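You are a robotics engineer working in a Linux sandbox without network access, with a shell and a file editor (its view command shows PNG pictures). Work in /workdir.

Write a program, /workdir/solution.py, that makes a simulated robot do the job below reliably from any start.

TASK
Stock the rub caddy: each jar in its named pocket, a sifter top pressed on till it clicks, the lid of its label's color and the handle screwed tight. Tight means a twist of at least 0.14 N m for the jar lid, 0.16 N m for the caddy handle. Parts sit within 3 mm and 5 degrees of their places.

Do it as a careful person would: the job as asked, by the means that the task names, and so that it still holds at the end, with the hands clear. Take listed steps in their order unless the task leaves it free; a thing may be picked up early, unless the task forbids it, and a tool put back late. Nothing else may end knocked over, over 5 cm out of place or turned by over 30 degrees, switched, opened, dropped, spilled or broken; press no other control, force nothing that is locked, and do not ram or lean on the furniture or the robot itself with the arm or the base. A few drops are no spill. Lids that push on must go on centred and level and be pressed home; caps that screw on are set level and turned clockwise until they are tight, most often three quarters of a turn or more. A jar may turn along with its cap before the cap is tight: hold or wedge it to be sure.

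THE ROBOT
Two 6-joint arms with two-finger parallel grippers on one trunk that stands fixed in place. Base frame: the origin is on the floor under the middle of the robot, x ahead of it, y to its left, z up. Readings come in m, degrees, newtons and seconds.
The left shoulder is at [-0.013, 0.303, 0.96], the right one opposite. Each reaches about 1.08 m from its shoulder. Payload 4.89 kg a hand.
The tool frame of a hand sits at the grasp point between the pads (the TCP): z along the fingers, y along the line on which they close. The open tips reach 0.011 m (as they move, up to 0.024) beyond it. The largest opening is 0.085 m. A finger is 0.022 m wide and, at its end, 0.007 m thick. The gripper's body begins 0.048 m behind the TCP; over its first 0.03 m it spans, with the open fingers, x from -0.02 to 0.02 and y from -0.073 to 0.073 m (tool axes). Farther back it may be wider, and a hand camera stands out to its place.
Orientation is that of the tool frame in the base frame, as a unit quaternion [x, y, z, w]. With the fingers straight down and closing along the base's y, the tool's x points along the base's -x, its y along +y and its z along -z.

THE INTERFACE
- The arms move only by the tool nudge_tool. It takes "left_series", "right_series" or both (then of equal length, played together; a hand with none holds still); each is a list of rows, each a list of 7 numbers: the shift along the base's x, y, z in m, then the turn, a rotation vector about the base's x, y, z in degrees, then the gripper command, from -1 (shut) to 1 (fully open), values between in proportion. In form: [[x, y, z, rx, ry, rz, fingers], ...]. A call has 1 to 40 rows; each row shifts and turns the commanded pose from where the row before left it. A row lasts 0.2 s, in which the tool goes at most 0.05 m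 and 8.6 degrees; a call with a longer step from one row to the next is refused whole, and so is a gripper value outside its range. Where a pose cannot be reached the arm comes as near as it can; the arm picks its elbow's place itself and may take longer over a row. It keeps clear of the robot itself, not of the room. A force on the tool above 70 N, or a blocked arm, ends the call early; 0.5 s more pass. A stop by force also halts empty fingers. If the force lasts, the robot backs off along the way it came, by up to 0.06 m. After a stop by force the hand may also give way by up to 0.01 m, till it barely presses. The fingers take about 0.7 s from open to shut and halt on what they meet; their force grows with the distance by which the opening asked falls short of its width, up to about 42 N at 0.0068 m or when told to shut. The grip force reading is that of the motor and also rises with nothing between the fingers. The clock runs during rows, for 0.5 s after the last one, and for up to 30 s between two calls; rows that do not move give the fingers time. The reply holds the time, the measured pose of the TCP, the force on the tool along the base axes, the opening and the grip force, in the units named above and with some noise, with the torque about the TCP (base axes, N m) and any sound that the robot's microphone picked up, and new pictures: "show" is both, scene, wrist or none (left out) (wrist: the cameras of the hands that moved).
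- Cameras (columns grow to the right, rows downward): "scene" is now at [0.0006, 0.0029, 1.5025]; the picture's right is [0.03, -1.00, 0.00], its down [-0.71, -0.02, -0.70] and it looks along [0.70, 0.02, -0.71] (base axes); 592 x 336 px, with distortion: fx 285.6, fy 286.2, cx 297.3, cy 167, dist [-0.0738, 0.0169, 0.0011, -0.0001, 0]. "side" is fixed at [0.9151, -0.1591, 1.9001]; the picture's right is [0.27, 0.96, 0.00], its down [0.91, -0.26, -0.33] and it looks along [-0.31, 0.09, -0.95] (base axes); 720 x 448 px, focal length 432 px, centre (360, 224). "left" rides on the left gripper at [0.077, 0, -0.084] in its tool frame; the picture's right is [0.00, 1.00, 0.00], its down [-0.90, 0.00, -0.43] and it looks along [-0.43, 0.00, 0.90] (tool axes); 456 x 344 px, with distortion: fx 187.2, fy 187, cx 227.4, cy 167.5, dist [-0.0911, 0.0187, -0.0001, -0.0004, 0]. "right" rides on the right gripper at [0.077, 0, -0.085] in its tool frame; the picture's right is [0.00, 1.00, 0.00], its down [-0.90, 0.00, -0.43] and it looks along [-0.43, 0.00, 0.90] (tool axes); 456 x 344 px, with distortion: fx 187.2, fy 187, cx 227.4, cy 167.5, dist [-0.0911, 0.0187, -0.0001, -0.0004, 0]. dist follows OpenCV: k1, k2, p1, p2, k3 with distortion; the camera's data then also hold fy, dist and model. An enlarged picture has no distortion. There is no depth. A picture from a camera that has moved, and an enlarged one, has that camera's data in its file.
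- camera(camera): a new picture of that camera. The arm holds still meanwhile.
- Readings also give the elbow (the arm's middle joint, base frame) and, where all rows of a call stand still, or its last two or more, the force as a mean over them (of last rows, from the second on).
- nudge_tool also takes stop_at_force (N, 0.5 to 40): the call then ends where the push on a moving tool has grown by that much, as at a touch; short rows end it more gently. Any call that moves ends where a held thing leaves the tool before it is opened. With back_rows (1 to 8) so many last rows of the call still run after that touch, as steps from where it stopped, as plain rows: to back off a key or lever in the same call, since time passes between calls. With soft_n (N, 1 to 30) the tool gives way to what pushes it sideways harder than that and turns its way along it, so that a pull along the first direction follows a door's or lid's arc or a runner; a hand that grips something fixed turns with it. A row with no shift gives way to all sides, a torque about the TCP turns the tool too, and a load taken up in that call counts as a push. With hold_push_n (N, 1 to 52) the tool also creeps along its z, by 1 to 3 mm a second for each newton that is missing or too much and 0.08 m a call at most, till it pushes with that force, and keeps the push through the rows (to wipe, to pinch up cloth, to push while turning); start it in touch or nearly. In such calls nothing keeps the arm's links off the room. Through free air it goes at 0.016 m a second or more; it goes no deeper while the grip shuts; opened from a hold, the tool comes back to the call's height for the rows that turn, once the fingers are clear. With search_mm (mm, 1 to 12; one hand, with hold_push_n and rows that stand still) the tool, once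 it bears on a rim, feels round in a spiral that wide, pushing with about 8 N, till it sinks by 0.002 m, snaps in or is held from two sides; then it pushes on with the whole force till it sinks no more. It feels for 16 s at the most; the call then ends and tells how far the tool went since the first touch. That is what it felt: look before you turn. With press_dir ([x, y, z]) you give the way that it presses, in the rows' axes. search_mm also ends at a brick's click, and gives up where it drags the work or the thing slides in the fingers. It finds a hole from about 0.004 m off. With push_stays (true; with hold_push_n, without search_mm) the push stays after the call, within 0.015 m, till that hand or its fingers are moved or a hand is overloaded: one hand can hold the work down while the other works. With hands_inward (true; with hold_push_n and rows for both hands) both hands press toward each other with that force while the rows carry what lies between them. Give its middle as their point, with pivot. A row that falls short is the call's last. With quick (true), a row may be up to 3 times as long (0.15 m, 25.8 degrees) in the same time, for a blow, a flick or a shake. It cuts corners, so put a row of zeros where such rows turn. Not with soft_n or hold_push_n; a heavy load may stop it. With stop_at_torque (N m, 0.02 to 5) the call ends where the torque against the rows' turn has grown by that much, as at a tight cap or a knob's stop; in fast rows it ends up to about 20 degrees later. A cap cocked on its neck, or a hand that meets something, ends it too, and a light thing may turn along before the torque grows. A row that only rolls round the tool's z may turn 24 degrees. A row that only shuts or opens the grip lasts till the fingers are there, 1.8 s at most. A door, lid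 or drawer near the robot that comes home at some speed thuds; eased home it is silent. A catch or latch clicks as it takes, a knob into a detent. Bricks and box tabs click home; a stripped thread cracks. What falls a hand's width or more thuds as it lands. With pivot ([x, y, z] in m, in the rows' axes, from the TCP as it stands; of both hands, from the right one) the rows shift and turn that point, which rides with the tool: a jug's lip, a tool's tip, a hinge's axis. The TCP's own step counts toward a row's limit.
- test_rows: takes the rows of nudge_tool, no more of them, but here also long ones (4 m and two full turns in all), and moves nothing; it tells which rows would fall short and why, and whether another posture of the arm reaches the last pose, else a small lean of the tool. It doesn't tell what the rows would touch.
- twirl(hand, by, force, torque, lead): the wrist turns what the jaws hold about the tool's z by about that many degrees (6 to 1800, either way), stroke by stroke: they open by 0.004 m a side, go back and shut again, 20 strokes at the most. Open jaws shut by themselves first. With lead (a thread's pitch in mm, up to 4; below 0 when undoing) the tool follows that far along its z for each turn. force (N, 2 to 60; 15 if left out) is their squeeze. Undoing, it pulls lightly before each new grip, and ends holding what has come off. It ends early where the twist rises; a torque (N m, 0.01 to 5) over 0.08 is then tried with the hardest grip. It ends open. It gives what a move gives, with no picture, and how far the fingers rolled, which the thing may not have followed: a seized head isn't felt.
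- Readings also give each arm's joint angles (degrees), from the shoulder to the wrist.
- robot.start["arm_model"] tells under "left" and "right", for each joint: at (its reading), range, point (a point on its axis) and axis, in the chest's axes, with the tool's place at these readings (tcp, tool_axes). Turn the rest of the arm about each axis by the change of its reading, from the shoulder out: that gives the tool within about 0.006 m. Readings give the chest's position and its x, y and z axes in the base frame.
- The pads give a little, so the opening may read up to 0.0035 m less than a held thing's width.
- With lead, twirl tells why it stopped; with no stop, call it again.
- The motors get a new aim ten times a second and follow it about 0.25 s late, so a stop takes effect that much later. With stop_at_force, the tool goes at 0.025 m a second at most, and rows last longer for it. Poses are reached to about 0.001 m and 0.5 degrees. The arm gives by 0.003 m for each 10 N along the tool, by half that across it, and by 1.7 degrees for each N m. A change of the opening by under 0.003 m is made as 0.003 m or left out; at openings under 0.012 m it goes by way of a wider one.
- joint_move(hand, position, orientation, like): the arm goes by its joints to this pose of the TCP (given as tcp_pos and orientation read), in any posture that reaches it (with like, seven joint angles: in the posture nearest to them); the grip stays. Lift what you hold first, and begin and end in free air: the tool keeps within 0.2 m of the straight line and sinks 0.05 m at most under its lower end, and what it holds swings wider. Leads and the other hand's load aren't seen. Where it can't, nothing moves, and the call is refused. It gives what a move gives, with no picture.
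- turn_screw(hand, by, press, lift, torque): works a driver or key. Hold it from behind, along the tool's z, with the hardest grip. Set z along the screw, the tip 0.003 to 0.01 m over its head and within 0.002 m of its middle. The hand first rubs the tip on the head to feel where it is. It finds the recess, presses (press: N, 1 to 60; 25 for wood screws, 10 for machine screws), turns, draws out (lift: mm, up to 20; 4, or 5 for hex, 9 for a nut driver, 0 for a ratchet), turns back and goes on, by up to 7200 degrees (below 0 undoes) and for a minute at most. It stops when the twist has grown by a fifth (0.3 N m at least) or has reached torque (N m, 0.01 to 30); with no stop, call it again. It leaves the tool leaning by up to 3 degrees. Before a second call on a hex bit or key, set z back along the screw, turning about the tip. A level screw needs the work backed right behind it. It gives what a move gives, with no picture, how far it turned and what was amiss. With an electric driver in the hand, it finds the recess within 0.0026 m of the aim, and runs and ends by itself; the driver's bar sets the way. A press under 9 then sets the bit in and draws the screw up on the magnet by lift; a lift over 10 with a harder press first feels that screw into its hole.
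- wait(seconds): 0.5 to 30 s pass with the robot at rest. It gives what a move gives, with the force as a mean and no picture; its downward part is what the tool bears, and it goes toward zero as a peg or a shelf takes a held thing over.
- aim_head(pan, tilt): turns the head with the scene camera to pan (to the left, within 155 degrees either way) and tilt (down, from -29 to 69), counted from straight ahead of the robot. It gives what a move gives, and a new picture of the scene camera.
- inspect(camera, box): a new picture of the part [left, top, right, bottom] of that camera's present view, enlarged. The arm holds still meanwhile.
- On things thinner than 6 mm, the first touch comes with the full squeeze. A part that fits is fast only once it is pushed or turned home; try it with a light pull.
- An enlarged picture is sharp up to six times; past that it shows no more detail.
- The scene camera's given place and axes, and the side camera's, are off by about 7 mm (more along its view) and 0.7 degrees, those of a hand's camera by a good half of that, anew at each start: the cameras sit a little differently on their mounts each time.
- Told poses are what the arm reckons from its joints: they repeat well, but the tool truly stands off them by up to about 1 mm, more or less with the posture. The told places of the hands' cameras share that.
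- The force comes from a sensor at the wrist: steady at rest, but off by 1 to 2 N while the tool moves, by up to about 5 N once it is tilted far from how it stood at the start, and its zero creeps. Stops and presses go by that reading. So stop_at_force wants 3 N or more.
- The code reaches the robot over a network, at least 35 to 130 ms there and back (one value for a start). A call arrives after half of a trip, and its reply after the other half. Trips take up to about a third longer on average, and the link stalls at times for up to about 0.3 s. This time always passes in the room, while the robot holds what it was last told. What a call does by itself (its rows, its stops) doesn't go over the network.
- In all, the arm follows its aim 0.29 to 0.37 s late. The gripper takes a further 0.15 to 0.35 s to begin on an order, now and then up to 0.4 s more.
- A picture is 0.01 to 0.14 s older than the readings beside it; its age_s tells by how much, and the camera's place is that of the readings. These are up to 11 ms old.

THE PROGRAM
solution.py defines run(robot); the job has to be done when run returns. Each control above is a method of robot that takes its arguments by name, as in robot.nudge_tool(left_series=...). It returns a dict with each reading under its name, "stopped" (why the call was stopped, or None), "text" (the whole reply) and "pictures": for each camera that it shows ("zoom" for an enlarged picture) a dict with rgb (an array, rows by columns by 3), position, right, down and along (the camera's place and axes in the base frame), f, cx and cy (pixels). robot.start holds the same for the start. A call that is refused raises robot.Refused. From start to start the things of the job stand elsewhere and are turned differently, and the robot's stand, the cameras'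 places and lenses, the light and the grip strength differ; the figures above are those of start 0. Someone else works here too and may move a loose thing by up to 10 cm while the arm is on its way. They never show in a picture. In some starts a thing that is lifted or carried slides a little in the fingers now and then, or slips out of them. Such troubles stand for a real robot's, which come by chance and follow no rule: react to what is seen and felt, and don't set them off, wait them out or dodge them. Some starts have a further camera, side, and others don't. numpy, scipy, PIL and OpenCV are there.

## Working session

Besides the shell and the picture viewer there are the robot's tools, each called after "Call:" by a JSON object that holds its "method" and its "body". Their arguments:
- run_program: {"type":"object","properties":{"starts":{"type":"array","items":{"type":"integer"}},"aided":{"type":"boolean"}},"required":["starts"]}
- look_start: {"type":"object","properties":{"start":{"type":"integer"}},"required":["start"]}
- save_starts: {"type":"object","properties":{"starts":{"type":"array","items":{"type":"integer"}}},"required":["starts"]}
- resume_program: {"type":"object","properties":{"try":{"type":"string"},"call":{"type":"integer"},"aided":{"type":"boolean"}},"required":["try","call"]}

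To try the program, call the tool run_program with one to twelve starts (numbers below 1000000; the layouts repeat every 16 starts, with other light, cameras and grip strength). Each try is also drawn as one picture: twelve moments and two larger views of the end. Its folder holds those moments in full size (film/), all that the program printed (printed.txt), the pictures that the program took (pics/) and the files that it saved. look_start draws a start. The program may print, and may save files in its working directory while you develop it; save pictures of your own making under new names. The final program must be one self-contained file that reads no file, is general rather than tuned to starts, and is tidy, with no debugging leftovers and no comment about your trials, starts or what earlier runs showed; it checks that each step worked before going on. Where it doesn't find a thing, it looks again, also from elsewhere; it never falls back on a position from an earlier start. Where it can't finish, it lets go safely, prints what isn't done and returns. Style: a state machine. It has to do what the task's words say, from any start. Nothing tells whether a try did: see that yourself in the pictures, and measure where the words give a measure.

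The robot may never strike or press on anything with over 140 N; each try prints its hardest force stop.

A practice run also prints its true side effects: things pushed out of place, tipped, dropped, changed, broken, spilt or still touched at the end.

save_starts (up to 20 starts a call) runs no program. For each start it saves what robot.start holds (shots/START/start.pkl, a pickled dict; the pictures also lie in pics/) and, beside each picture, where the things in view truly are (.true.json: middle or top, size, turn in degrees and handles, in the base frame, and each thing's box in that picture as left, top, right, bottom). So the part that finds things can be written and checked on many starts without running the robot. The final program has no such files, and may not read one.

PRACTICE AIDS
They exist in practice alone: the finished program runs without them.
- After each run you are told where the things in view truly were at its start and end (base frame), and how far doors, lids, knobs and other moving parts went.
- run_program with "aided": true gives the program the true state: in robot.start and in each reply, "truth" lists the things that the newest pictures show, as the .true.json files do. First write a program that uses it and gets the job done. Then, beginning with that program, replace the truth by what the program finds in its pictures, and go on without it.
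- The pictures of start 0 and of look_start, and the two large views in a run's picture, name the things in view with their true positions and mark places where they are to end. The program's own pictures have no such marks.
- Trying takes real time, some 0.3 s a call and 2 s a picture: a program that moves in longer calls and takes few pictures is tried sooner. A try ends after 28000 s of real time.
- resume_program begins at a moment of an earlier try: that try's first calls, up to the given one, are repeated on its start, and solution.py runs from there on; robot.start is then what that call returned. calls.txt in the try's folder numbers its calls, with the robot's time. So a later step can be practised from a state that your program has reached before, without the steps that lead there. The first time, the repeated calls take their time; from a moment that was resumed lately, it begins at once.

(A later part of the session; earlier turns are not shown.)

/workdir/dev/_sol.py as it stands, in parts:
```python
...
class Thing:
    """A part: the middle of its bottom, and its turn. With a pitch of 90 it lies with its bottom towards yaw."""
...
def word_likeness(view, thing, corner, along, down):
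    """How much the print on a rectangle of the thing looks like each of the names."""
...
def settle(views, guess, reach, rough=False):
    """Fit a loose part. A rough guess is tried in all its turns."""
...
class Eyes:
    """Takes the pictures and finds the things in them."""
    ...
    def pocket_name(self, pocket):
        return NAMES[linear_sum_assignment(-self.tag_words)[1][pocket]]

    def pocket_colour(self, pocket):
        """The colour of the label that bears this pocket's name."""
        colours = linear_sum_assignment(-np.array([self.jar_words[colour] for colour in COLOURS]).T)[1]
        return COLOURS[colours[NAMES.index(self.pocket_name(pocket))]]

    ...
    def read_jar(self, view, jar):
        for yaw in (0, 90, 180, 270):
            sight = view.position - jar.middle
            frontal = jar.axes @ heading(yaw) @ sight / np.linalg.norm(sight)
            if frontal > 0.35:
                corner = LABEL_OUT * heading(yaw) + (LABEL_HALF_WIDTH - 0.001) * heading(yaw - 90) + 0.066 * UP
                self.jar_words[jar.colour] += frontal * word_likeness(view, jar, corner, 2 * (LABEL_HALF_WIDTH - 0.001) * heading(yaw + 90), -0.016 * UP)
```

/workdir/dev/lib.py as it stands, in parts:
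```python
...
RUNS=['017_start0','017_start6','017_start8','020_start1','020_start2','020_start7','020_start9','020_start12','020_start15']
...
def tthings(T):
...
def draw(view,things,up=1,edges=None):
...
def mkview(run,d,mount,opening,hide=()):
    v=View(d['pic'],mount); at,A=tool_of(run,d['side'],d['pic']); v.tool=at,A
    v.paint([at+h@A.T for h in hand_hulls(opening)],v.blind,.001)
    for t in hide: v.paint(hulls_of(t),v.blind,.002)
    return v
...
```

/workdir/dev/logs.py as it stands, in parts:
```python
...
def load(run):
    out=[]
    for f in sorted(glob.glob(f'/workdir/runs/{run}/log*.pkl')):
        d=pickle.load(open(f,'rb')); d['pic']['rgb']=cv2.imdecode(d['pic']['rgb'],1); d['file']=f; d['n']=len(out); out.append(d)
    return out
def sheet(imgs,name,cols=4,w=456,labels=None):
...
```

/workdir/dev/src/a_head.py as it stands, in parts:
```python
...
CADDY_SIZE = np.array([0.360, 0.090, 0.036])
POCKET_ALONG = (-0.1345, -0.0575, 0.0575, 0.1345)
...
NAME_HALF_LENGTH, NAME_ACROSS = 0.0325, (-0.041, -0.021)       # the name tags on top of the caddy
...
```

```bash
cd /workdir; cat dev/src/d_job.py
```

```text
# ---------------------------------------------------------------------------------------------- the job

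TRAVEL_FLOOR = COUNTER + 0.140       # nothing that is carried hangs lower than this
DOWN = [0.0, 0.0, -1.0]
TIGHT = 0.26                         # N m; the sensor's scatter leaves this well over what is asked
PUSH = 7.0                           # N, down on a lid or the handle while it is turned
STIFFNESS = 1500.0                   # N/m, of the arm under such a push
MOST_TURNING = {"lid": 1000.0, "handle": 2400.0}
# Where a part's bottom is, above its seat, when it first meets what it goes on and when it is well on it.
MEETS = {"jar": 0.024, "sifter": 0.007, "lid": 0.016, "handle": 0.014}
ENTERED = {"jar": 0.003, "sifter": 0.004, "lid": 0.009, "handle": 0.009}
# Shifts of the aim (ahead, to the left) for tries after the first.
AIM_SHIFTS = 0.0014 * np.array([(0, 0), (0, 0), (0, 1), (0, -1), (1, 0), (-1, 0), (1, 1.5), (1, -1.5), (-1, 1.5), (-1, -1.5)])


@dataclass(eq=False)
class Step:
    kind: str
    pocket: int
    done: bool = False
    setbacks: int = 0


class Job:
    """The state machine. Each state is a method that returns the next one."""

    def __init__(self, robot):
        self.robot = robot
        self.hands = {side: Hand(robot, side) for side in SIDES}
        self.eyes = Eyes(robot)
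        self.steps = [Step(kind, pocket) for kind in ("jar", "sifter", "lid") for pocket in range(4)] + [Step("handle", 0)]
        self.hand = None                 # the hand at work; the other one is parked
        self.caddy = None
        self.loose = []                  # the parts that lie about
        self.area = None                 # outline of the part of the counter that they came from
        self.step = self.part = self.plan = self.grip = self.goal = None
        self.aims = 0
        self.searches = 0

    def run(self):
        state = self.find_caddy
        while state:
            state = state()

    # ------------------------------------------------------------------ bookkeeping

    def title(self, step):
        return "the handle" if step.kind == "handle" else f"the {step.kind} of pocket {self.eyes.pocket_name(step.pocket)}"

    def say(self, text):
        print(f"[{max(hand.reply['t'] for hand in self.hands.values()):5.0f} s] {text}")

    def setback(self, text):
        self.step.setbacks += 1
        self.say(f"{self.title(self.step)}: {text}")

    def obstacles(self, without=None, full=False):
        seated = [seat_of(self.caddy, step.kind, step.pocket) for step in self.steps
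                  if step.done or full and step.kind != "handle"]
        return [self.caddy] + seated + [thing for thing in self.loose if thing is not without]

    def open_steps(self):
        """The steps that are due: those of the earliest kind that can still be tried."""
        for kind, needs in (("jar", None), ("sifter", "jar"), ("lid", "sifter"), ("handle", None)):
            ready = {step.pocket for step in self.steps if step.kind == needs and step.done}
            steps = [step for step in self.steps if step.kind == kind and not step.done and step.setbacks < 7
                     and (needs is None or step.pocket in ready)]
            if steps:
                return steps
        return []

    def parts_for(self, step):
        colour = self.eyes.pocket_colour(step.pocket) if step.kind in ("jar", "lid") else ""
        return [thing for thing in self.loose if (thing.kind, thing.colour) == (step.kind, colour)]

    def free_spots(self, thing):
        """Places of the counter to leave a thing at, the handiest first."""
        middle = np.mean(self.area, axis=0)
        spots = [np.array([*(middle + shift), COUNTER]) for shift in itertools.product(np.arange(-0.4, 0.41, 0.025), repeat=2)
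                 if cv2.pointPolygonTest(self.area, tuple(map(float, middle + shift)), True) > thing.length / 2 * (thing.kind == "handle")]
        others = self.obstacles(thing)
        room = np.min([other.gap(np.array(spots) + 0.005 * UP) for other in others], axis=0) if spots else []
        ranked = [(flat_distance(spot, middle) - 4 * min(gap, 0.085), index) for index, (spot, gap) in enumerate(zip(spots, room)) if gap > 0.05]
        return [spots[index] for _, index in sorted(ranked)[:30]]

    # ------------------------------------------------------------------ moves that several states share

    def park(self, hand):
        place = arm_base(hand.side) + [0.30, 0.0, 0.31]
        hand.travel(Pose(place, 0.0, 0.0), place[2])

    def use(self, side):
        if self.hand is not self.hands[side]:
            if self.hand:
                self.park(self.hand)
            self.hand = self.hands[side]
        if side not in self.eyes.mounts:
            self.eyes.calibrate(self.hand, self.caddy)
        return self.hand

    def carry(self, pose):
        """Take the held part to pose, over everything on the counter. False if it is lost on the way."""
        hangs = max(0.03, float(np.linalg.norm(self.grip.offset)))
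        arrived = self.hand.travel(pose, TRAVEL_FLOOR + hangs)
        return arrived and self.holding()

    def holding(self):
        return abs(self.hand.width - self.grip.width) < 0.005

    def let_go(self):
        for room in (LEAVING_ROOM, TAKING_ROOM, 2 * TAKING_ROOM):
            if abs(self.hand.grip(self.grip.width + room) - self.hand.opening) < 0.003 and self.hand.read("gripper_force") < 8:
                break
        self.hand.sync()

    def rise(self, height):
        self.hand.travel(self.hand.pose.shifted(height * UP), 0.0)

    # ------------------------------------------------------------------ states

    def find_caddy(self):
        for hand in self.hands.values():
            self.park(hand)
        self.caddy = self.eyes.find_caddy(self.hands)
        if self.caddy is None:
            self.say("the caddy is nowhere to be seen")
            return self.finish
        return self.survey

    def survey(self, wide=False):
        """Look over the counter round the caddy and list the loose parts."""
        views = []
        for side, pose in survey_poses(self.caddy, wide, self.hand.side if self.hand else None):
            hand = self.use(side)
            hand.travel(pose, pose.at[2], opening=SHUT)
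            views.append(self.eyes.view(hand))
        self.caddy = self.eyes.caddy_in(views, self.caddy) or self.caddy
        self.loose = self.eyes.parts_in(views, self.obstacles()[:len(self.obstacles()) - len(self.loose)])
        if self.area is None:
            corners = self.caddy.point(np.array(list(itertools.product((-0.5, 0.5), (-0.5, 0.5), (0,)))) * CADDY_SIZE)
            points = np.vstack([corners] + [thing.middle for thing in self.loose])[:, :2]
            self.area = cv2.convexHull(points.astype(np.float32))[:, 0]
        return self.choose

    def search(self):
        return self.survey(wide=True)

    def choose(self):
        """Pick the next carry."""
        steps = self.open_steps()
        if not steps:
            return self.finish
        if not any(step.done for step in self.steps) and self.plan_clearing(steps[0]):
            return self.fetch
        pairs = [(step, part) for step in steps for part in self.parts_for(step)]
        if not pairs:
            self.step = steps[0]
            self.setback("not found, looking again")
            self.step.setbacks += 2
            return self.search
        for relay in (False, True):
            options = []
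            for step, part in pairs:
                if step.kind == "sifter" and step is not pairs[0][0] and not relay and options:
                    break
                plan = self.plan_for(step, part, relay)
                if plan:
                    switch = 0.4 * (self.hand.side != plan.side)
                    options.append((plan.cost + switch + step.setbacks, len(options), step, part, plan))
            if options:
                self.step, self.part, self.plan = min(options)[2:]
                return self.fetch
        self.step = pairs[0][0]
        self.setback("the hands cannot get at it")
        self.step.setbacks += 2
        return self.search

    def plan_for(self, step, part, relay):
        goal = seat_of(self.caddy, step.kind, step.pocket)
        obstacles = self.obstacles(part)
        if not relay:
            return plan_seating(part, goal, obstacles)
        upside_down = abs(part.pitch) > 120
        return plan_shifting(part, self.free_spots(part), obstacles, lambda there: upside_down or plan_seating(there, goal, obstacles))

    def plan_clearing(self, step):
        """Plan to move a part that the jars would shut in, while the caddy is still empty."""
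        for part in self.loose:
            if part.kind == "jar" or flat_distance(part.middle, self.caddy.at) > 0.33 or step.setbacks > 2:
                continue
            shut_in = self.obstacles(part, full=True)
            shut_in = [thing for thing in shut_in if thing not in self.loose]
            if not reachable(part, shut_in):
                plan = plan_shifting(part, self.free_spots(part), self.obstacles(part), lambda there: reachable(there, shut_in))
                if plan:
                    self.step, self.part, self.plan = step, part, plan
                    return True
        return False

    def fetch(self):
        """Go to the part, measure it from close by, and take it."""
        plan, part = self.plan, self.part
        hand = self.use(plan.side)
        opening = plan.grip.width + TAKING_ROOM
        hover = plan.pick.shifted((0.058 if part.kind == "jar" else 0.045) * UP)
        above = replace(hover, at=np.array([*hover.at[:2], TRAVEL_FLOOR + 0.06]))
        hand.travel(above, above.at[2], opening=opening)
        if self.eyes.refresh(hand, self.loose, self.obstacles()[:len(self.obstacles()) - len(self.loose)]):
            self.say("something has been moved")
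            return self.choose
        if not hand.travel(hover, 0.0):
            self.setback("the hand met something on its way")
            return self.survey
        seen = self.eyes.measure(hand, part)
        if seen is None:
            self.setback("the part is not where it was")
            return self.survey
        moved = flat_distance(seen.middle, part.middle)
        yaw = plan.pick.yaw + (wrap(seen.yaw - part.yaw, 90.0) if part.kind == "jar" or not part.upright else 0.0)
        part.at, part.yaw, part.pitch = seen.at, seen.yaw, seen.pitch
        if moved > 0.008:
            self.step.setbacks += 0.5
            return self.choose
        pick, self.grip = grasp(part, yaw, plan.pick.tilt, plan.spot)
        hand.travel(pick.shifted((hand.pose.at[2] - pick.at[2] - 0.01) * UP), 0.0)
        if not hand.move(pick, step=0.005, stop_at_force=7):
            self.setback("the fingers met something on the way down")
            self.rise(0.06)
            return self.survey
        hand.grip(SHUT)
        if not self.holding():
            self.setback(f"the fingers closed to {hand.width * 1000:.0f} mm")
            hand.grip(opening)
            self.rise(0.06)
            return self.survey
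        at, axes = hand.measured()
        self.grip = replace(self.grip, offset=(part.at - at) @ axes * [1, 0, 1])
        self.loose.remove(part)
        self.aims = 0
        return self.aim if plan.seats else self.put_down

    def aim(self):
        """Bring the part near its seat and measure both."""
        step, hand = self.step, self.hand
        goal = seat_of(self.caddy, step.kind, step.pocket)
        gap = MEETS[step.kind] + (0.014 if step.kind in ("jar", "handle") else 0.045)
        look = self.grip.pose(goal.at + gap * UP, self.plan.yaw, max(0.0, 20.0 - self.grip.lean))
        if not (self.carry(look) if self.aims == 0 else hand.travel(look, 0.0) and self.holding()):
            return self.lost
        grip = self.eyes.measure_grip(hand, self.part, self.grip)
        self.goal = self.eyes.measure_seat(hand, self.caddy, step, self.obstacles())
        if self.goal is None:
            self.setback("its seat is not where it was")
            return self.set_aside
        self.grip = grip or self.grip
        seated = self.grip.pose(self.goal.at, self.plan.yaw)
        if clearance(hand.side, seated, self.grip.width + LEAVING_ROOM, self.obstacles()) < 0.0005:
            self.setback("the part has slid too far in the fingers")
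            return self.set_aside
        return self.insert

    def insert(self):
        """Lower the part onto its seat, and feel whether it went on."""
        kind, hand, grip = self.step.kind, self.hand, self.grip
        yaw = self.plan.yaw + (wrap(self.goal.yaw - self.plan.yaw, 90.0) if kind == "jar" else 0.0)
        ahead = heading(yaw)
        seat = self.goal.at + AIM_SHIFTS[self.aims] @ np.array([ahead, heading(yaw + 90)])
        rim = seat + MEETS[kind] * UP
        if kind in ("sifter", "lid"):
            # With its near edge dipped, a cap hooks round the neck and draws it to the middle as it is levelled.
            way = [grip.pose(rim + 0.001 * (forward * ahead + up * UP), yaw, dip) for forward, up, dip in (
                (-4, 10, 12), (-4, 4, 12), (-4, 1.2, 12), (-2, 1.2, 12), (0, 1.2, 12), (2, 1.1, 12), (2, 0.8, 12),
                (2, -0.3, 8), (1.5, -1.3, 4), (1, -2.2, 0), (0, -3, 0))]
            hand.travel(way[0], 0.0)
            hand.play(way)
        else:
            above = grip.pose(rim + 0.005 * UP, yaw)
            hand.reach(above, offset=grip.offset, within=0.0005)
        hand.move(grip.pose(seat - 0.002 * UP, yaw), step=0.003, stop_at_force=10 if kind == "jar" else 5)
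        if not self.holding():
            return self.lost
        height = hand.point(grip.offset)[2] - seat[2]
        if height < ENTERED[kind]:
            return {"jar": self.check, "sifter": self.press}.get(kind, self.screw)
        self.say(f"{self.title(self.step)}: stopped {height * 1000:.1f} mm above its seat")
        hand.move(hand.pose.shifted((MEETS[kind] + 0.008 - min(height, MEETS[kind])) * UP), step=0.006)
        self.aims += 1
        if self.aims < len(AIM_SHIFTS):
            return self.aim
        self.setback("it does not go on")
        self.step.setbacks += 2
        return self.set_aside

    def press(self):
        """Press the held sifter till it clicks, for as long as the pads do not slide on it."""
        hand = self.hand
        height, depth, clicked = hand.read("tcp_pos")[2], 0.0, False
        for push in [0.008] + [0.002] * 9:
            hand.move(hand.pose.shifted(-push * UP), step=0.002)
            depth += push
            sunk, clicked = height - hand.read("tcp_pos")[2], hand.heard_click()
            if clicked or sunk > 0.003:
                break
        hand.move(hand.pose.shifted((depth - sunk) * UP), step=0.005)
        self.let_go()
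        return self.check if clicked else self.press_on_top

    def press_on_top(self):
        """Press the sifter home with the shut finger tips."""
        hand = self.hand
        self.rise(0.03)
        hand.grip(SHUT)
        tips = np.array([math.copysign(0.011, hand.pose.tilt) * (abs(hand.pose.tilt) > 5), 0.0, tip_length(SHUT)])
        on_top = Pose.placing(tips, self.goal.point([0.0, 0.0, SIFTER_HEIGHT]), hand.pose.yaw, hand.pose.tilt)
        hand.reach(on_top.shifted(0.006 * UP))
        hand.move(on_top.shifted(-0.03 * UP), step=0.002, stop_at_force=28)
        if not hand.heard_click():
            self.say(f"{self.title(self.step)}: pressed hard, but no click was heard")
        return self.check

    def screw(self):
        """Turn the lid or handle clockwise, stroke by stroke, till it is tight."""
        hand, turned = self.hand, 0.0
        seat = replace(self.goal, at=np.array([*hand.point(self.grip.offset)[:2], self.goal.at[2]]))
        while turned < MOST_TURNING[self.step.kind]:
            yaw = hand.unwound(hand.pose).yaw
            low, high = stroke_range(hand.side, self.grip, seat, yaw, self.obstacles())
            if yaw - low < 25:
                self.let_go()
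                self.grip = self.plan.grip
                hand.reach(self.grip.pose(seat.at + 0.002 * UP, high), offset=self.grip.offset)
                hand.grip(SHUT)
                yaw = hand.unwound(hand.pose).yaw
            if not self.holding():
                return self.lost
            if self.turn_to(seat, low + 8, angle=5.0, hold_push_n=PUSH, press_dir=DOWN, stop_at_torque=0.2):
                hand.move(hand.pose.shifted(0.8 * PUSH / STIFFNESS * UP))
            elif self.tighten(seat):
                self.say(f"{self.title(self.step)}: tight after {turned + yaw - hand.unwound(hand.pose).yaw:.0f} degrees")
                return self.check
            turned += max(10.0, yaw - hand.unwound(hand.pose).yaw)
        self.setback("it does not get tight")
        return self.check

    def turn_to(self, seat, yaw, **options):
        """Turn the held part about its axis, at the height that it has."""
        foot = np.array([*seat.at[:2], self.hand.point(self.grip.offset)[2]])
        return self.hand.move(self.grip.pose(foot, yaw), offset=self.grip.offset, **options)

    def twist(self, seat):
        """The torque about the seat's axis."""
        hand = self.hand
        return float(hand.read("wrist_torque")[2] + np.cross(hand.read("tcp_pos") - seat.at, hand.read("ft_force"))[2])

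    def tighten(self, seat):
        """Turn on in small steps. True, with the part let go, if the twist proves it tight."""
        hand = self.hand
        yaw, idle = hand.pose.yaw, self.twist(seat)
        for count in range(1, 11):
            self.turn_to(seat, yaw - 2.0 * count)
            twist = self.twist(seat)
            if twist - idle > TIGHT + 0.04:
                self.let_go()
                self.say(f"   twist {twist - idle:.2f} / {twist - self.twist(seat):.2f}")
                if twist - self.twist(seat) > TIGHT - 0.02:
                    return True
                hand.grip(SHUT)
                return False
            if count >= 4 and twist - idle < 0.07:
                break
        return False

    def check(self):
        """Let go, and see whether the part sits as it should."""
        step, hand = self.step, self.hand
        if self.holding():
            self.let_go()
        self.rise(0.055)
        if self.eyes.is_seated(hand, self.caddy, step, self.obstacles()):
            step.done = True
            self.say(f"{self.title(step)}: done")
            return self.choose
        self.setback("it does not sit as it should")
        return self.survey

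    def set_aside(self):
        """Find a free place for the held part."""
        part, hand = self.part, self.hand
        for place in self.free_spots(part):
            for goal in resting(part, place, hand.side, -90.0, True):
                if min(other.gap(goal.spine()).min() for other in self.obstacles()) > part.radius + 0.02:
                    _, yaw = best_put(hand.side, self.grip, goal, self.obstacles(), False)
                    if yaw is not None:
                        self.plan = replace(self.plan, goal=replace(goal, yaw=yaw), yaw=yaw, seats=False)
                        return lambda: self.put_down() and self.survey
        pitch = self.plan.pick.tilt - self.plan.grip.lean
        self.plan = replace(self.plan, goal=replace(part, yaw=self.plan.pick.yaw, pitch=pitch), yaw=self.plan.pick.yaw)
        return lambda: self.put_down() and self.survey

    def put_down(self):
        """Leave the held part on the counter."""
        hand, goal = self.hand, self.plan.goal
        if not self.carry(self.grip.pose(goal.at + 0.025 * UP, goal.yaw, goal.pitch)):
            return self.lost
        self.grip = self.eyes.measure_grip(hand, self.part, self.grip) or self.grip
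        hand.move(self.grip.pose(goal.at - 0.001 * UP, goal.yaw, goal.pitch), step=0.004, stop_at_force=4)
        self.let_go()
        self.rise(0.05)
        self.loose.append(goal)
        return self.choose

    def lost(self):
        """The part has left the fingers, or the hand has met something."""
        if self.holding():
            self.setback("the hand met something on its way")
            self.rise(0.04)
            return self.set_aside
        self.setback("the part has slipped out of the fingers")
        self.rise(0.05)
        return self.survey

    def finish(self):
        if self.hand:
            self.park(self.hand)
        undone = [self.title(step) for step in self.steps if not step.done]
        self.say("not done: " + ", ".join(undone) if undone else "the caddy is stocked")
        return None


def reachable(thing, obstacles):
    spot = "shaft" if thing.kind == "handle" else "body"
    return any(best_pick(side, thing, tilt, spot, obstacles)[0] < 1.6 for tilt in TILTS for side in SIDES)


def survey_poses(caddy, wide, side_at_work):
    """(side, pose) pairs from which the hand cameras see the counter round the caddy."""
    facing = caddy.yaw + 90 if heading(caddy.yaw + 90) @ caddy.at > 0 else caddy.yaw - 90
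    places = [(-0.12, along, 0.0) for along in (-0.24, 0.0, 0.24)]
    if wide:
        places = [(-0.20, -0.36, -15.0), (-0.05, -0.14, -10.0), (-0.24, 0.0, 0.0), (-0.05, 0.14, 10.0), (-0.20, 0.36, 15.0)]
    if side_at_work == "left":
        places.reverse()
    poses = []
    for ahead, along, swing in places:
        wish = Pose(caddy.at + ahead * heading(facing) + along * heading(facing + 90) + 0.30 * UP, facing + swing, 0.0)
        misses = {side: flat_distance(within_reach(side, wish).at, wish.at) + (posture(side, within_reach(side, wish)) is None)
                  - 0.04 * (side == side_at_work) for side in SIDES}
        side_at_work = min(SIDES, key=misses.get)
        poses.append((side_at_work, within_reach(side_at_work, wish)))
    return poses
```

```bash
cd /workdir; cat dev/src/e_dev.py dev/src/e_run.py; echo ------; cat dev/lib.py; echo ------; cat dev/logs.py; echo -----; cat dev/t3.py; echo ----; cat dev/t2.py; ls runs; du -sh runs; df -h . | tail -1
```

```text
import sys
UNTIL=1e9
class Spy:
    def __init__(s,robot):
        s.r=robot; s.start=robot.start; s.Refused=robot.Refused; s.f=open('trace.txt','w'); s.n=0
    def __getattr__(s,name):
        fn=getattr(s.r,name)
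        def call(**k):
            r=fn(**k); s.n+=1
            if name in('nudge_tool','wait'):
                side='left' if 'left_series' in k else 'right' if 'right_series' in k else s.side
                s.side=side
                fr=sys._getframe(1); st=[]
                while fr:
                    if isinstance(fr.f_locals.get('self'),Job): st.append(fr.f_code.co_name)
                    fr=fr.f_back
                A=Rotation.from_quat(r[side+'_orientation']).as_matrix()
                heard=r['text'].split('heard')[1].split('\n')[0][:30] if 'heard' in r['text'] else ''
                print('%4d %6.1f %s %-22s p %s yaw %6.1f tilt %5.1f F %s T %s w %.1f g %.0f %s %s'%(s.n,r['t'],side[0],'<'.join(st[:-1])[:22],np.round(np.array(r[side+'_tcp_pos'])*1e3,1),bearing(A[:,1])-90,math.degrees(math.atan2(-A[2,0],-A[2,2])),np.round(r[side+'_ft_force'],1),np.round(r[side+'_wrist_torque'],2),r[side+'_width']*1e3,r[side+'_gripper_force'],str(r['stopped'] or '')[:50],heard),file=s.f,flush=True)
            if r.get('t',0)>UNTIL: raise Over
            return r
        return call
def run(robot):
    np.set_printoptions(suppress=True,linewidth=200)
    job=Job(Spy(robot))
    if robot.start['t']>1 and 'truth' in robot.start:
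        T=things(robot.camera(camera='scene')['truth']); c=[t for t in T if t.kind=='caddy'][0]
        for st in job.steps:
            g=seat_of(c,st.kind,st.pocket)
            st.done=any(t.kind==st.kind and np.linalg.norm(t.at-g.at)<.005 for t in T)
        print('resumed',[s.done for s in job.steps])
    import contextlib
    with open('out.txt','w',buffering=1) as f, contextlib.redirect_stdout(f):
        try: job.run()
        except Over: print('[cut]')
    for l in open('out.txt'):
        if l.startswith('[') and not l.rstrip().endswith(': done') and 'twist' not in l and 'tight after' not in l: print(l.rstrip()[:150])


def run(robot):
    Job(robot).run()
------
import sys,os,time; sys.path.insert(0,'/workdir/dev')
from logs import *
src=''.join(open('/workdir/dev/src/'+f).read() for f in ('a_head.py','b_world.py','c_see.py','c_eyes.py') if os.path.exists('/workdir/dev/src/'+f))
open('/workdir/dev/_sol.py','w').write(src)
from _sol import *
import _sol as S
np.set_printoptions(suppress=True,linewidth=200,precision=2)
RUNS=['017_start0','017_start6','017_start8','020_start1','020_start2','020_start7','020_start9','020_start12','020_start15']
JC={'beef':'red','pork':'blue','chicken':'yellow','lamb':'green'}
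def tthings(T):
    out=[]
    for t in T:
        n=t['name']
        if 'centre' not in t: continue
        c=np.array(t['centre'],float); b=np.array([c[0],c[1],t.get('foot_top_z',[0])[0]]); x=None
        if n=='rub caddy': x=Thing('caddy',b,t['yaw'])
        elif 'rub jar' in n: x=Thing('jar',c-.0485*UP,t['yaw'],colour=JC[n.split()[0]])
        elif n=='jar lid': x=Thing('lid',c-.01*UP)
        elif n=='sifter top': x=Thing('sifter',c-.0045*UP)
        elif n=='caddy handle': x=Thing('handle',c+.0665*heading(t['yaw']),t['yaw'],90.) if t['tilt']>45 else Thing('handle',c-.0665*UP)
        if x: x.tilt=t.get('tilt'); x.centre=c; out.append(x)
    return out
def draw(view,things,up=1,edges=None):
    im=cv2.resize((view.rgb*255).astype(np.uint8),None,fx=up,fy=up,interpolation=cv2.INTER_CUBIC)
    b=cv2.resize(view.blind,None,fx=up,fy=up,interpolation=cv2.INTER_NEAREST)>0; im[b]=(im[b]*.6+np.array([60,0,60])).astype(np.uint8)
    for t in things:
        o=Outline(view,t)
        if len(o.points)==0: continue
        o.find_edges(.001); ok=(abs(o.misses(t))<max(1,.0006*o.scale))&(o.weights>.3)
        for p,k in zip(o.pixels,ok): cv2.circle(im,tuple(np.round(((p+.5)*up-.5)*16).astype(int).clip(-1e6,1e6).astype(int).tolist()),14,(0,255,255) if k else (255,0,255),-1,cv2.LINE_AA,4)
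    return im
_st={}
def start_of(run):
    n=int(run.split('start')[1])
    if n not in _st: _st[n]=pickle.load(open(f'/workdir/shots/{n}/start.pkl','rb'))
    return _st[n]
def tool_of(run,side,pic):
    s=start_of(run); p=s['pictures'][side]; A=Rotation.from_quat(s[side+'_orientation']).as_matrix(); C=np.column_stack([p[k] for k in('right','down','along')])
    Rm=A.T@C; tm=A.T@(np.array(p['position'])-np.array(s[side+'_tcp_pos']))
    C=np.column_stack([pic[k] for k in('right','down','along')]); A=C@Rm.T
    return pic['position']-A@tm,A
def mkview(run,d,mount,opening,hide=()):
    v=View(d['pic'],mount); at,A=tool_of(run,d['side'],d['pic']); v.tool=at,A
    v.paint([at+h@A.T for h in hand_hulls(opening)],v.blind,.001)
    for t in hide: v.paint(hulls_of(t),v.blind,.002)
    return v
def one(run,n):
    d=pickle.load(open(f'/workdir/runs/{run}/log{n:03d}.pkl','rb')); d['pic']['rgb']=cv2.imdecode(d['pic']['rgb'],1); d['n']=n; return d
------
import pickle,glob,cv2,numpy as np
def load(run):
    out=[]
    for f in sorted(glob.glob(f'/workdir/runs/{run}/log*.pkl')):
        d=pickle.load(open(f,'rb')); d['pic']['rgb']=cv2.imdecode(d['pic']['rgb'],1); d['file']=f; d['n']=len(out); out.append(d)
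    return out
def sheet(imgs,name,cols=4,w=456,labels=None):
    h=int(w*344/456); ims=[]
    for i,im in enumerate(imgs):
        im=cv2.resize(np.ascontiguousarray(im[:,:,::-1]),(w,h),interpolation=cv2.INTER_AREA if im.shape[1]>w else cv2.INTER_CUBIC)
        if labels: cv2.putText(im,str(labels[i]),(4,14),0,.45,(0,0,0),3); cv2.putText(im,str(labels[i]),(4,14),0,.45,(255,255,255),1)
        ims.append(im)
    while len(ims)%cols: ims.append(np.zeros((h,w,3),np.uint8))
    cv2.imwrite('/workdir/view/'+name+'.png',np.vstack([np.hstack(ims[i:i+cols]) for i in range(0,len(ims),cols)]))
-----
from lib import *
M=pickle.load(open('mounts.pkl','rb'))
kind,tag=sys.argv[1:3]; ims=[]; E=[]; lab=[]
W={'jar':.044,'lid':.044,'sifter':.036,'handle':.03}
rng=np.random.default_rng(0)
for run in RUNS:
    for d in load(run):
        if d['tag']!=tag or d.get('kind')!=kind: continue
        v=mkview(run,d,M[run,d['side']],W[kind]+(.013 if tag=='part' else .007 if tag=='check' else 0))
        T=[t for t in tthings(d['full_truth']) if t.kind==kind]
        at,A=v.tool
        if tag=='part': ref=Thing(kind,d['at'],d['yaw'],d['pitch'],d['colour'])
        elif tag=='grip':
            tilt=math.degrees(math.atan2(-A[2,0],-A[2,2])); ref=Thing(kind,at+A@d['offset'],bearing(A[:,1])-90,tilt-d['lean'],d['colour'])
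        else:
            ref=seat_of(Thing('caddy',*d['caddy']),kind,d['pocket']); ref.colour=('red','blue','yellow','green')[d['pocket']]
        if not T: continue
        t=min(T,key=lambda t:np.linalg.norm(t.centre-ref.middle))
        if np.linalg.norm(t.centre-ref.middle)>.015 or (kind=='jar' and t.tilt>20): continue
        g=replace(ref,at=ref.at+rng.normal(0,.002,3)*[1,1,tag=='grip'])
        lee={'part':(.005,.002,10*(kind!='lid'),3*(kind=='handle')),'grip':(.005,.005,.5 if kind!='sifter' else 0,5),'check':(.003,.003,3*(kind=='jar'),0)}[tag]
        if kind=='sifter': lee=(lee[0],lee[1],30,lee[3]) if tag!='grip' else lee
        t0=time.time(); f=fit([v],g,lee,.01,turns=range(-25,35,10) if kind=='sifter' and tag!='grip' else (0,))
        e=(f.middle-t.centre)*1e3; h=heading(bearing(A[:,1])-90); e=np.array([e@h,e@np.cross(UP,h),e[2]])
        E.append((*e,wrap(f.yaw-t.yaw,90) if kind=='jar' else 0,abs(f.pitch)-t.tilt,f.score)); ims.append(draw(v,[f])); lab.append('%s %d %s %.2f'%(run[9:],d['n'],e.round(1),f.score))
E=np.array(E); print(len(E),'median',np.median(E,0),'\nstd',E.std(0),'\nmin',E.min(0),'\nmax',E.max(0))
o=np.argsort(E[:,5]); o=list(o[:6])+list(o[-2:])
sheet([ims[i] for i in o],'a',4,w=400,labels=[lab[i] for i in o])
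----
from lib import *
ims=[]; M={}
for run in RUNS:
    L=load(run)
    for side in ('left','right'):
        D=[d for d in L if d['tag']=='calib_full' and d['side']==side]
        if not D: continue
        c=[t for t in tthings(D[0]['reply']['truth']) if t.kind=='caddy'][0]
        V=[mkview(run,d,np.zeros(6),d['opening']) for d in D]
        t0=time.time(); f=fit(V,c,(.01,0,2,0),.014,mount_leeway=(.004,.007)); M[run,side]=V[0].mount
        r=[np.sqrt(np.average(np.minimum(o.misses(f)**2,4),weights=o.weights)) for o in fit.last]
        print(run[4:].ljust(8),side[0],(f.at-c.at)[:2]*1e3,'%.2f'%(f.yaw-c.yaw),'sc %.2f'%f.score,'t',V[0].mount[:3]*1e3,'r',np.degrees(V[0].mount[3:]),np.array(r),'%.1fs'%(time.time()-t0))
        if len(ims)<6 and run in('020_start9','020_start1'): ims+=[draw(v,[f]) for v in V]
pickle.dump(M,open('mounts.pkl','wb'))
sheet(ims,'a',3,w=540)
002_start1
003_start0
004_start0
005_start8
006_start8
008_start0
009_start0
010_start0
011_start0
012_start0
013_start10
013_start12
013_start13
014_start10
015_start10
016_start10
017_start0
017_start12
017_start6
017_start8
018_start0
019_start12
020_start1
020_start12
020_start15
020_start2
020_start7
020_start9
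932M	runs
/dev/vda        252G  2.5G   79G   4% /
```

```bash
cd /workdir/dev; cat > t8.py <<'E'
from lib import *
L=load('020_start2')
print([(d['n'],d['tag'],d.get('kind')) for d in L if not d['tag'].endswith('_full')][:60])
pick=[]
seen=set()
for d in L:
    k=(d['tag'],d.get('kind'))
    if d['tag'] in('seat','grip','check','seat_full') and k not in seen: seen.add(k); pick.append(d)
sheet([d['pic']['rgb'] for d in pick],'a',4,w=400,labels=['%d %s %s'%(d['n'],d['tag'],d['kind']) for d in pick])
E
python t8.py; cat truth.py | head -30; cat t7.py; cat t4.py | head -40
```

```text
[(0, 'scene', None), (2, 'calib', None), (4, 'calib', None), (6, 'calib', None), (7, 'survey', None), (8, 'survey', None), (10, 'calib', None), (12, 'calib', None), (14, 'calib', None), (15, 'survey', None), (16, 'above', None), (18, 'part', 'jar'), (20, 'grip', 'jar'), (22, 'seat', 'jar'), (24, 'check', 'jar'), (25, 'above', None), (27, 'part', 'jar'), (29, 'grip', 'jar'), (31, 'seat', 'jar'), (33, 'check', 'jar'), (34, 'above', None), (36, 'part', 'jar'), (38, 'grip', 'jar'), (40, 'seat', 'jar'), (42, 'check', 'jar'), (43, 'above', None), (45, 'part', 'jar'), (47, 'grip', 'jar'), (49, 'seat', 'jar'), (51, 'check', 'jar'), (52, 'above', None), (54, 'part', 'sifter'), (56, 'grip', 'sifter'), (58, 'seat', 'sifter'), (60, 'check', 'sifter'), (61, 'above', None), (63, 'part', 'sifter'), (65, 'grip', 'sifter'), (67, 'seat', 'sifter'), (69, 'check', 'sifter'), (70, 'above', None), (72, 'part', 'sifter'), (74, 'grip', 'sifter'), (76, 'seat', 'sifter'), (78, 'check', 'sifter'), (79, 'above', None), (81, 'part', 'sifter'), (82, 'survey', None), (83, 'survey', None), (84, 'survey', None), (85, 'above', None), (87, 'part', 'sifter'), (89, 'grip', 'sifter'), (91, 'seat', 'sifter'), (93, 'check', 'sifter'),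 (94, 'above', None), (96, 'part', 'lid'), (98, 'grip', 'lid'), (100, 'seat', 'lid'), (102, 'check', 'lid')]
import json,glob,pickle,sys,numpy as np
def truth(s):
    T={}
    for f in glob.glob(f'/workdir/shots/{s%16}/pics/*.true.json'):
        for t in json.load(open(f))['things']:
            T[(t['name'],tuple(t.get('centre',t.get('top',()))))]=t
    return [T[k] for k in sorted(T) if any(w in k[0] for w in ('rub','sifter','jar lid','caddy'))]
from lib import *
import glob
# coarse caddy from scene pictures: parked logs and raw starts
ims=[]
for run in RUNS:
    d=one(run,0); v=View(d['pic']); c=[t for t in tthings(d['reply']['truth']) if t.kind=='caddy'][0]; t0=time.time(); P=caddy_places(v)
    print(run,[(round(p.score,2),round(flat_distance(p.at,c.at)*1e3),round(wrap(p.yaw-c.yaw,180))) for p in P],round(time.time()-t0,1))
sys.path.insert(0,'.'); from truth import truth
o=[]
for n in sorted(int(x.split('/')[-1]) for x in glob.glob('/workdir/shots/*')):
    s=pickle.load(open(f'/workdir/shots/{n}/start.pkl','rb')); T=truth(n); T=T if isinstance(T,list) else list(T.values()); c=[t for t in T if t['name']=='rub caddy']
    if not c: continue
    P=caddy_places(View(s['pictures']['scene'])); o.append((n,[(round(p.score,2),round(flat_distance(p.at,c[0]['centre'])*1e3)) for p in P][:2]))
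print(o)
from lib import *
M=pickle.load(open('mounts.pkl','rb'))
R=[];D=[]
for run in RUNS:
    for d in load(run):
        if d.get('kind')=='jar' and d['tag'] in('part','check','grip'):
            v=mkview(run,d,M[run,d['side']],.06); T=[t for t in tthings(d['full_truth']) if t.kind=='jar' and t.tilt==0]
            t=min(T,key=lambda t:np.linalg.norm(v.project(t.middle)-[228,172]))
            if np.linalg.norm(v.project(t.middle)-[228,172])>90: continue
            y=max((t.yaw+k*90 for k in range(4)),key=lambda y:heading(y)@(v.position-t.at)); f=replace(t,yaw=y)
            a,z=np.meshgrid(np.arange(-25,25,.1),np.arange(15,85,.1))
            P=f.point(np.stack([np.full_like(a,.022),a/1e3,z/1e3],-1)); m=v.sample(v.map(t.colour),v.project(P))>.5
            m=cv2.morphologyEx(m.astype(np.uint8),cv2.MORPH_OPEN,np.ones((12,12))); m=cv2.morphologyEx(m,cv2.MORPH_CLOSE,np.ones((50,50)))
            if m.sum()<80000: continue
            c=np.flatnonzero(m.mean(0)>.25); r=np.flatnonzero(m.mean(1)>.5); s=v.position-f.point([.022,0,.05])
            R.append(((c[-1]-c[0])/10,15+r[0]/10,15+r[-1]/10,math.degrees(math.asin(s[2]/np.linalg.norm(s)))))
        if d.get('kind')=='sifter' and d['tag'] in('part','check'):
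            v=mkview(run,d,M[run,d['side']],.06); T=[t for t in tthings(d['full_truth']) if t.kind=='sifter']
            t=min(T,key=lambda t:np.linalg.norm(v.project(t.middle)-[228,172]))
            a,b=np.meshgrid(np.arange(-20,20,.1),np.arange(-20,20,.1)); g=v.sample(v.rgb,v.project(t.point(np.stack([a/1e3,b/1e3,np.full_like(a,.009)],-1)))).mean(2)
            hi=np.percentile(g[a*a+b*b<15**2],70); lo=np.percentile(g[a*a+b*b<15**2],3); n,l,st,ce=cv2.connectedComponentsWithStats(((g<(hi+lo)/2)&(a*a+b*b<15.5**2)).astype(np.uint8))
            if n==8: ce=ce[1:]/10-20; c=ce.mean(0); D.append((np.sort(np.linalg.norm(ce-c,axis=1))[1:].mean(),np.sqrt(st[1:,4].mean()/np.pi)/10,*c))
R=np.array(R); print(len(R),np.median(R,0),R.std(0))
for lo,hi in((0,40),(40,52),(52,90)): q=R[(R[:,3]>lo)&(R[:,3]<=hi)]; print(lo,hi,len(q),np.median(q,0))
D=np.array(D); print(len(D),np.median(D,0),D.std(0))
```

View /workdir/view/a.png

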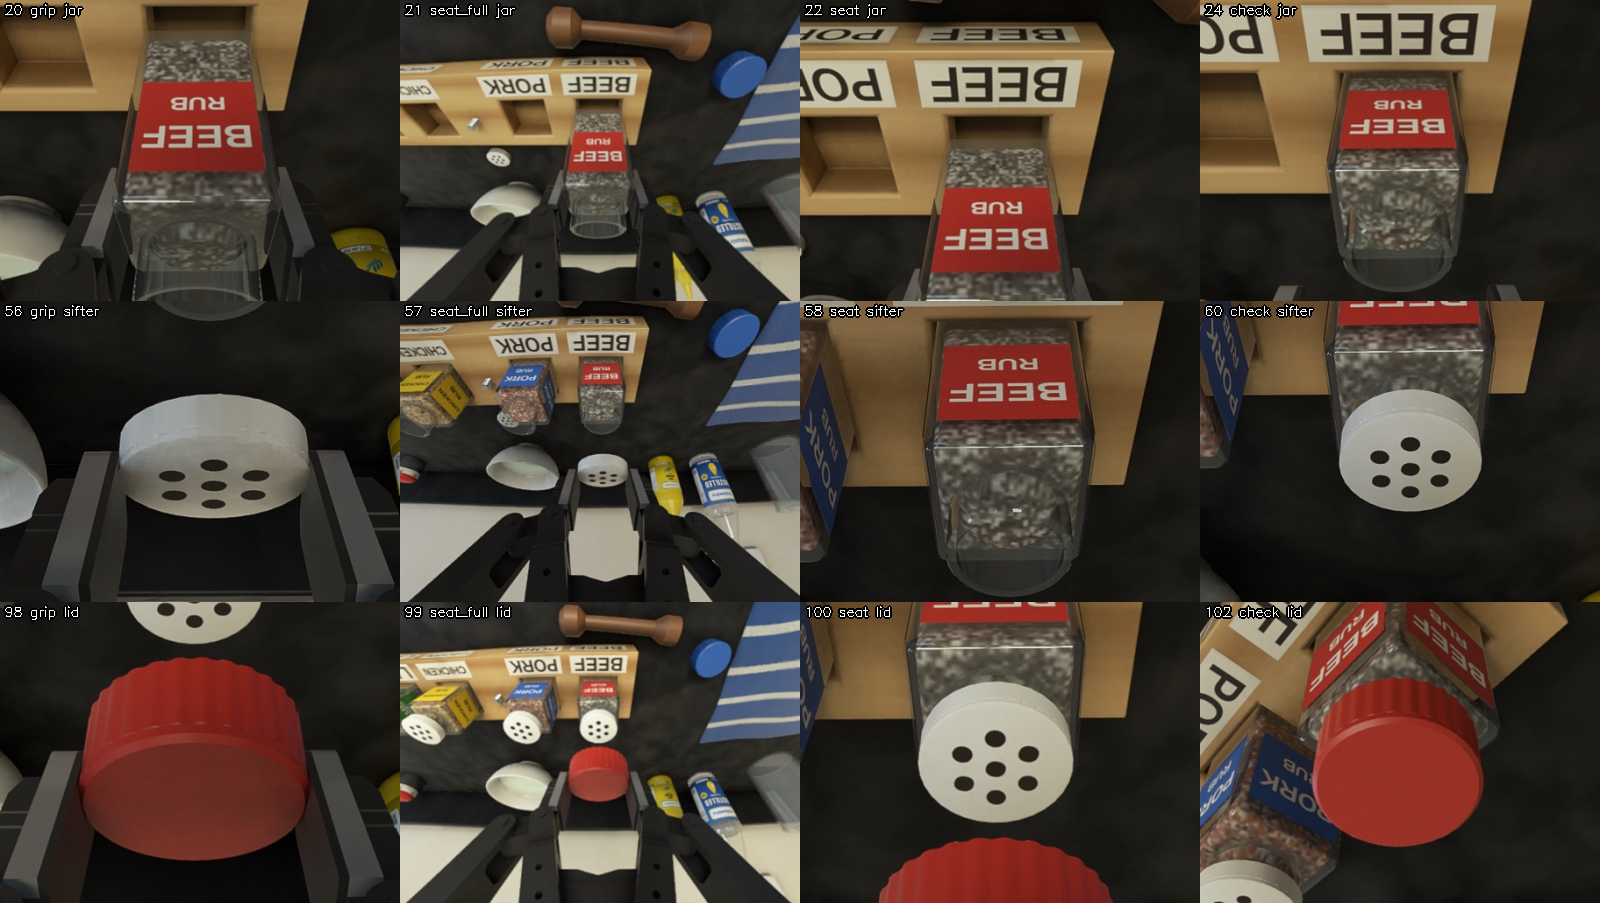

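View /workdir/start0/pics/000_scene.png

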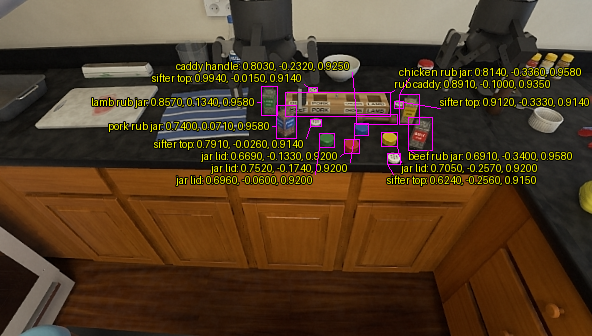

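```bash
cd /workdir/dev; cat > t9.py <<'E'
from lib import *
M=pickle.load(open('mounts.pkl','rb'))
for run in RUNS:
    L=load(run); e=Eyes(None)
    D=[d for d in L if d['tag']=='calib_full']; side=D[0]['side']; D=[d for d in D if d['side']==side]
    c=[t for t in tthings(D[0]['reply']['truth']) if t.kind=='caddy'][0]
    V=[mkview(run,d,M[run,side],d['opening']) for d in D]
    for v,(p,along) in itertools.product(V,enumerate(POCKET_ALONG)):
        e.tag_words[p]+=word_likeness(v,c,np.array([along - NAME_HALF_LENGTH + 0.0015, NAME_ACROSS[1] - 0.0015, CADDY_SIZE[2]]),np.array([2 * NAME_HALF_LENGTH - 0.003, 0, 0]), np.array([0, NAME_ACROSS[0] - NAME_ACROSS[1] + 0.003, 0]))
    for d in L:
        if d['tag']=='part' and d['kind']=='jar':
            v=mkview(run,d,M[run,d['side']],.057); j=settle([v],Thing('jar',d['at'],d['yaw'],0,d['colour']),.008); e.read_jar(v,j)
    print(run,[e.pocket_name(p) for p in range(4)],[e.pocket_colour(p) for p in range(4)])
    if run in RUNS[:3]: print(np.hstack([e.tag_words,np.array([e.jar_words[c] for c in('red','blue','yellow','green')])]))
E
python t9.py; grep -h -i -E "spil|drop|tipp" ../runs/020_start9/*.txt | head; ls ../runs/020_start9 | grep -v log; ls ../runs/020_start9/pics | head -5
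```

```text
017_start0 ['BEEF', 'PORK', 'CHICKEN', 'LAMB'] ['red', 'blue', 'yellow', 'green']
[[ 0.53  0.1   0.12 -0.15  0.65  0.24  0.09  0.01]
 [ 0.7   2.65 -0.35 -0.08  0.15  0.54 -0.07 -0.01]
 [-0.17 -0.25  2.3   0.14  0.04 -0.03  0.54  0.03]
 [ 0.1   0.26  0.18  2.35  0.12  0.04  0.09  0.55]]
017_start6 ['BEEF', 'PORK', 'CHICKEN', 'LAMB'] ['red', 'blue', 'yellow', 'green']
[[ 0.52  0.07  0.12 -0.14  0.58  0.21  0.09  0.02]
 [ 0.7   2.65 -0.39 -0.1   0.23  0.71 -0.11 -0.02]
 [-0.36 -0.25  2.23  0.17  0.07 -0.03  0.74  0.04]
 [ 0.17  0.35  0.14  2.28  0.03  0.03  0.06  0.44]]
017_start8 ['BEEF', 'PORK', 'CHICKEN', 'LAMB'] ['red', 'blue', 'yellow', 'green']
[[ 2.04  0.57  0.4  -0.09  0.47  0.17  0.07 -0.01]
 [ 0.84  2.6  -0.22  0.09  0.15  0.53 -0.07 -0.02]
 [-0.18 -0.28  1.95  0.12  0.04 -0.03  0.51  0.02]
 [-0.1   0.02  0.09  0.42 -0.    0.02  0.05  0.44]]
020_start1 ['BEEF', 'PORK', 'CHICKEN', 'LAMB'] ['red', 'blue', 'yellow', 'green']
020_start2 ['BEEF', 'PORK', 'CHICKEN', 'LAMB'] ['red', 'blue', 'yellow', 'green']
020_start7 ['BEEF', 'PORK', 'CHICKEN', 'LAMB'] ['red', 'blue', 'yellow', 'green']
020_start9 ['BEEF', 'PORK', 'CHICKEN', 'LAMB'] ['red', 'green', 'yellow', 'blue']
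020_start12 ['BEEF', 'PORK', 'CHICKEN', 'LAMB'] ['red', 'blue', 'yellow', 'green']
020_start15 ['BEEF', 'PORK', 'CHICKEN', 'LAMB'] ['red', 'blue', 'yellow', 'green']
calls.txt
film
film.png
out.txt
pics
printed.txt
solution.py
trace.txt
000_left.json
000_left.png
000_right.json
000_right.png
000_scene.json
```

```bash
cd /workdir/dev; cat > t9.py <<'E'
from lib import *
M=pickle.load(open('mounts.pkl','rb')); ims=[];lab=[]
for run in RUNS:
    for d in load(run):
        if d['tag']=='part' and d['kind']=='jar':
            e=Eyes(None)
            v=mkview(run,d,M[run,d['side']],.057); j=settle([v],Thing('jar',d['at'],d['yaw'],0,d['colour']),.008); e.read_jar(v,j)
            w=e.jar_words[d['colour']]
            if w.max()<.42 or w.argmax()!=('red','blue','yellow','green').index(d['colour']): print(run,d['n'],d['colour'],round(j.score,2),w); ims.append(draw(v,[j])); lab.append('%s %d'%(run,d['n']))
sheet(ims[:8],'a',4,w=380,labels=lab)
E
python t9.py
```

```text
020_start7 39 red 1.0 [ 0.28  0.09  0.05 -0.02]
020_start9 39 green 1.0 [-0.02  0.01  0.04  0.29]
020_start9 45 green 0.3 [-0.07  0.05 -0.03 -0.09]
020_start9 51 green 0.3 [-0.07  0.05 -0.03 -0.09]
020_start9 57 green 0.3 [-0.07  0.05 -0.03 -0.09]
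020_start9 63 green 0.31 [-0.08  0.05 -0.03 -0.09]
020_start9 69 green 0.31 [-0.08  0.05 -0.03 -0.08]
020_start9 75 green 0.3 [-0.08  0.05 -0.03 -0.09]
```

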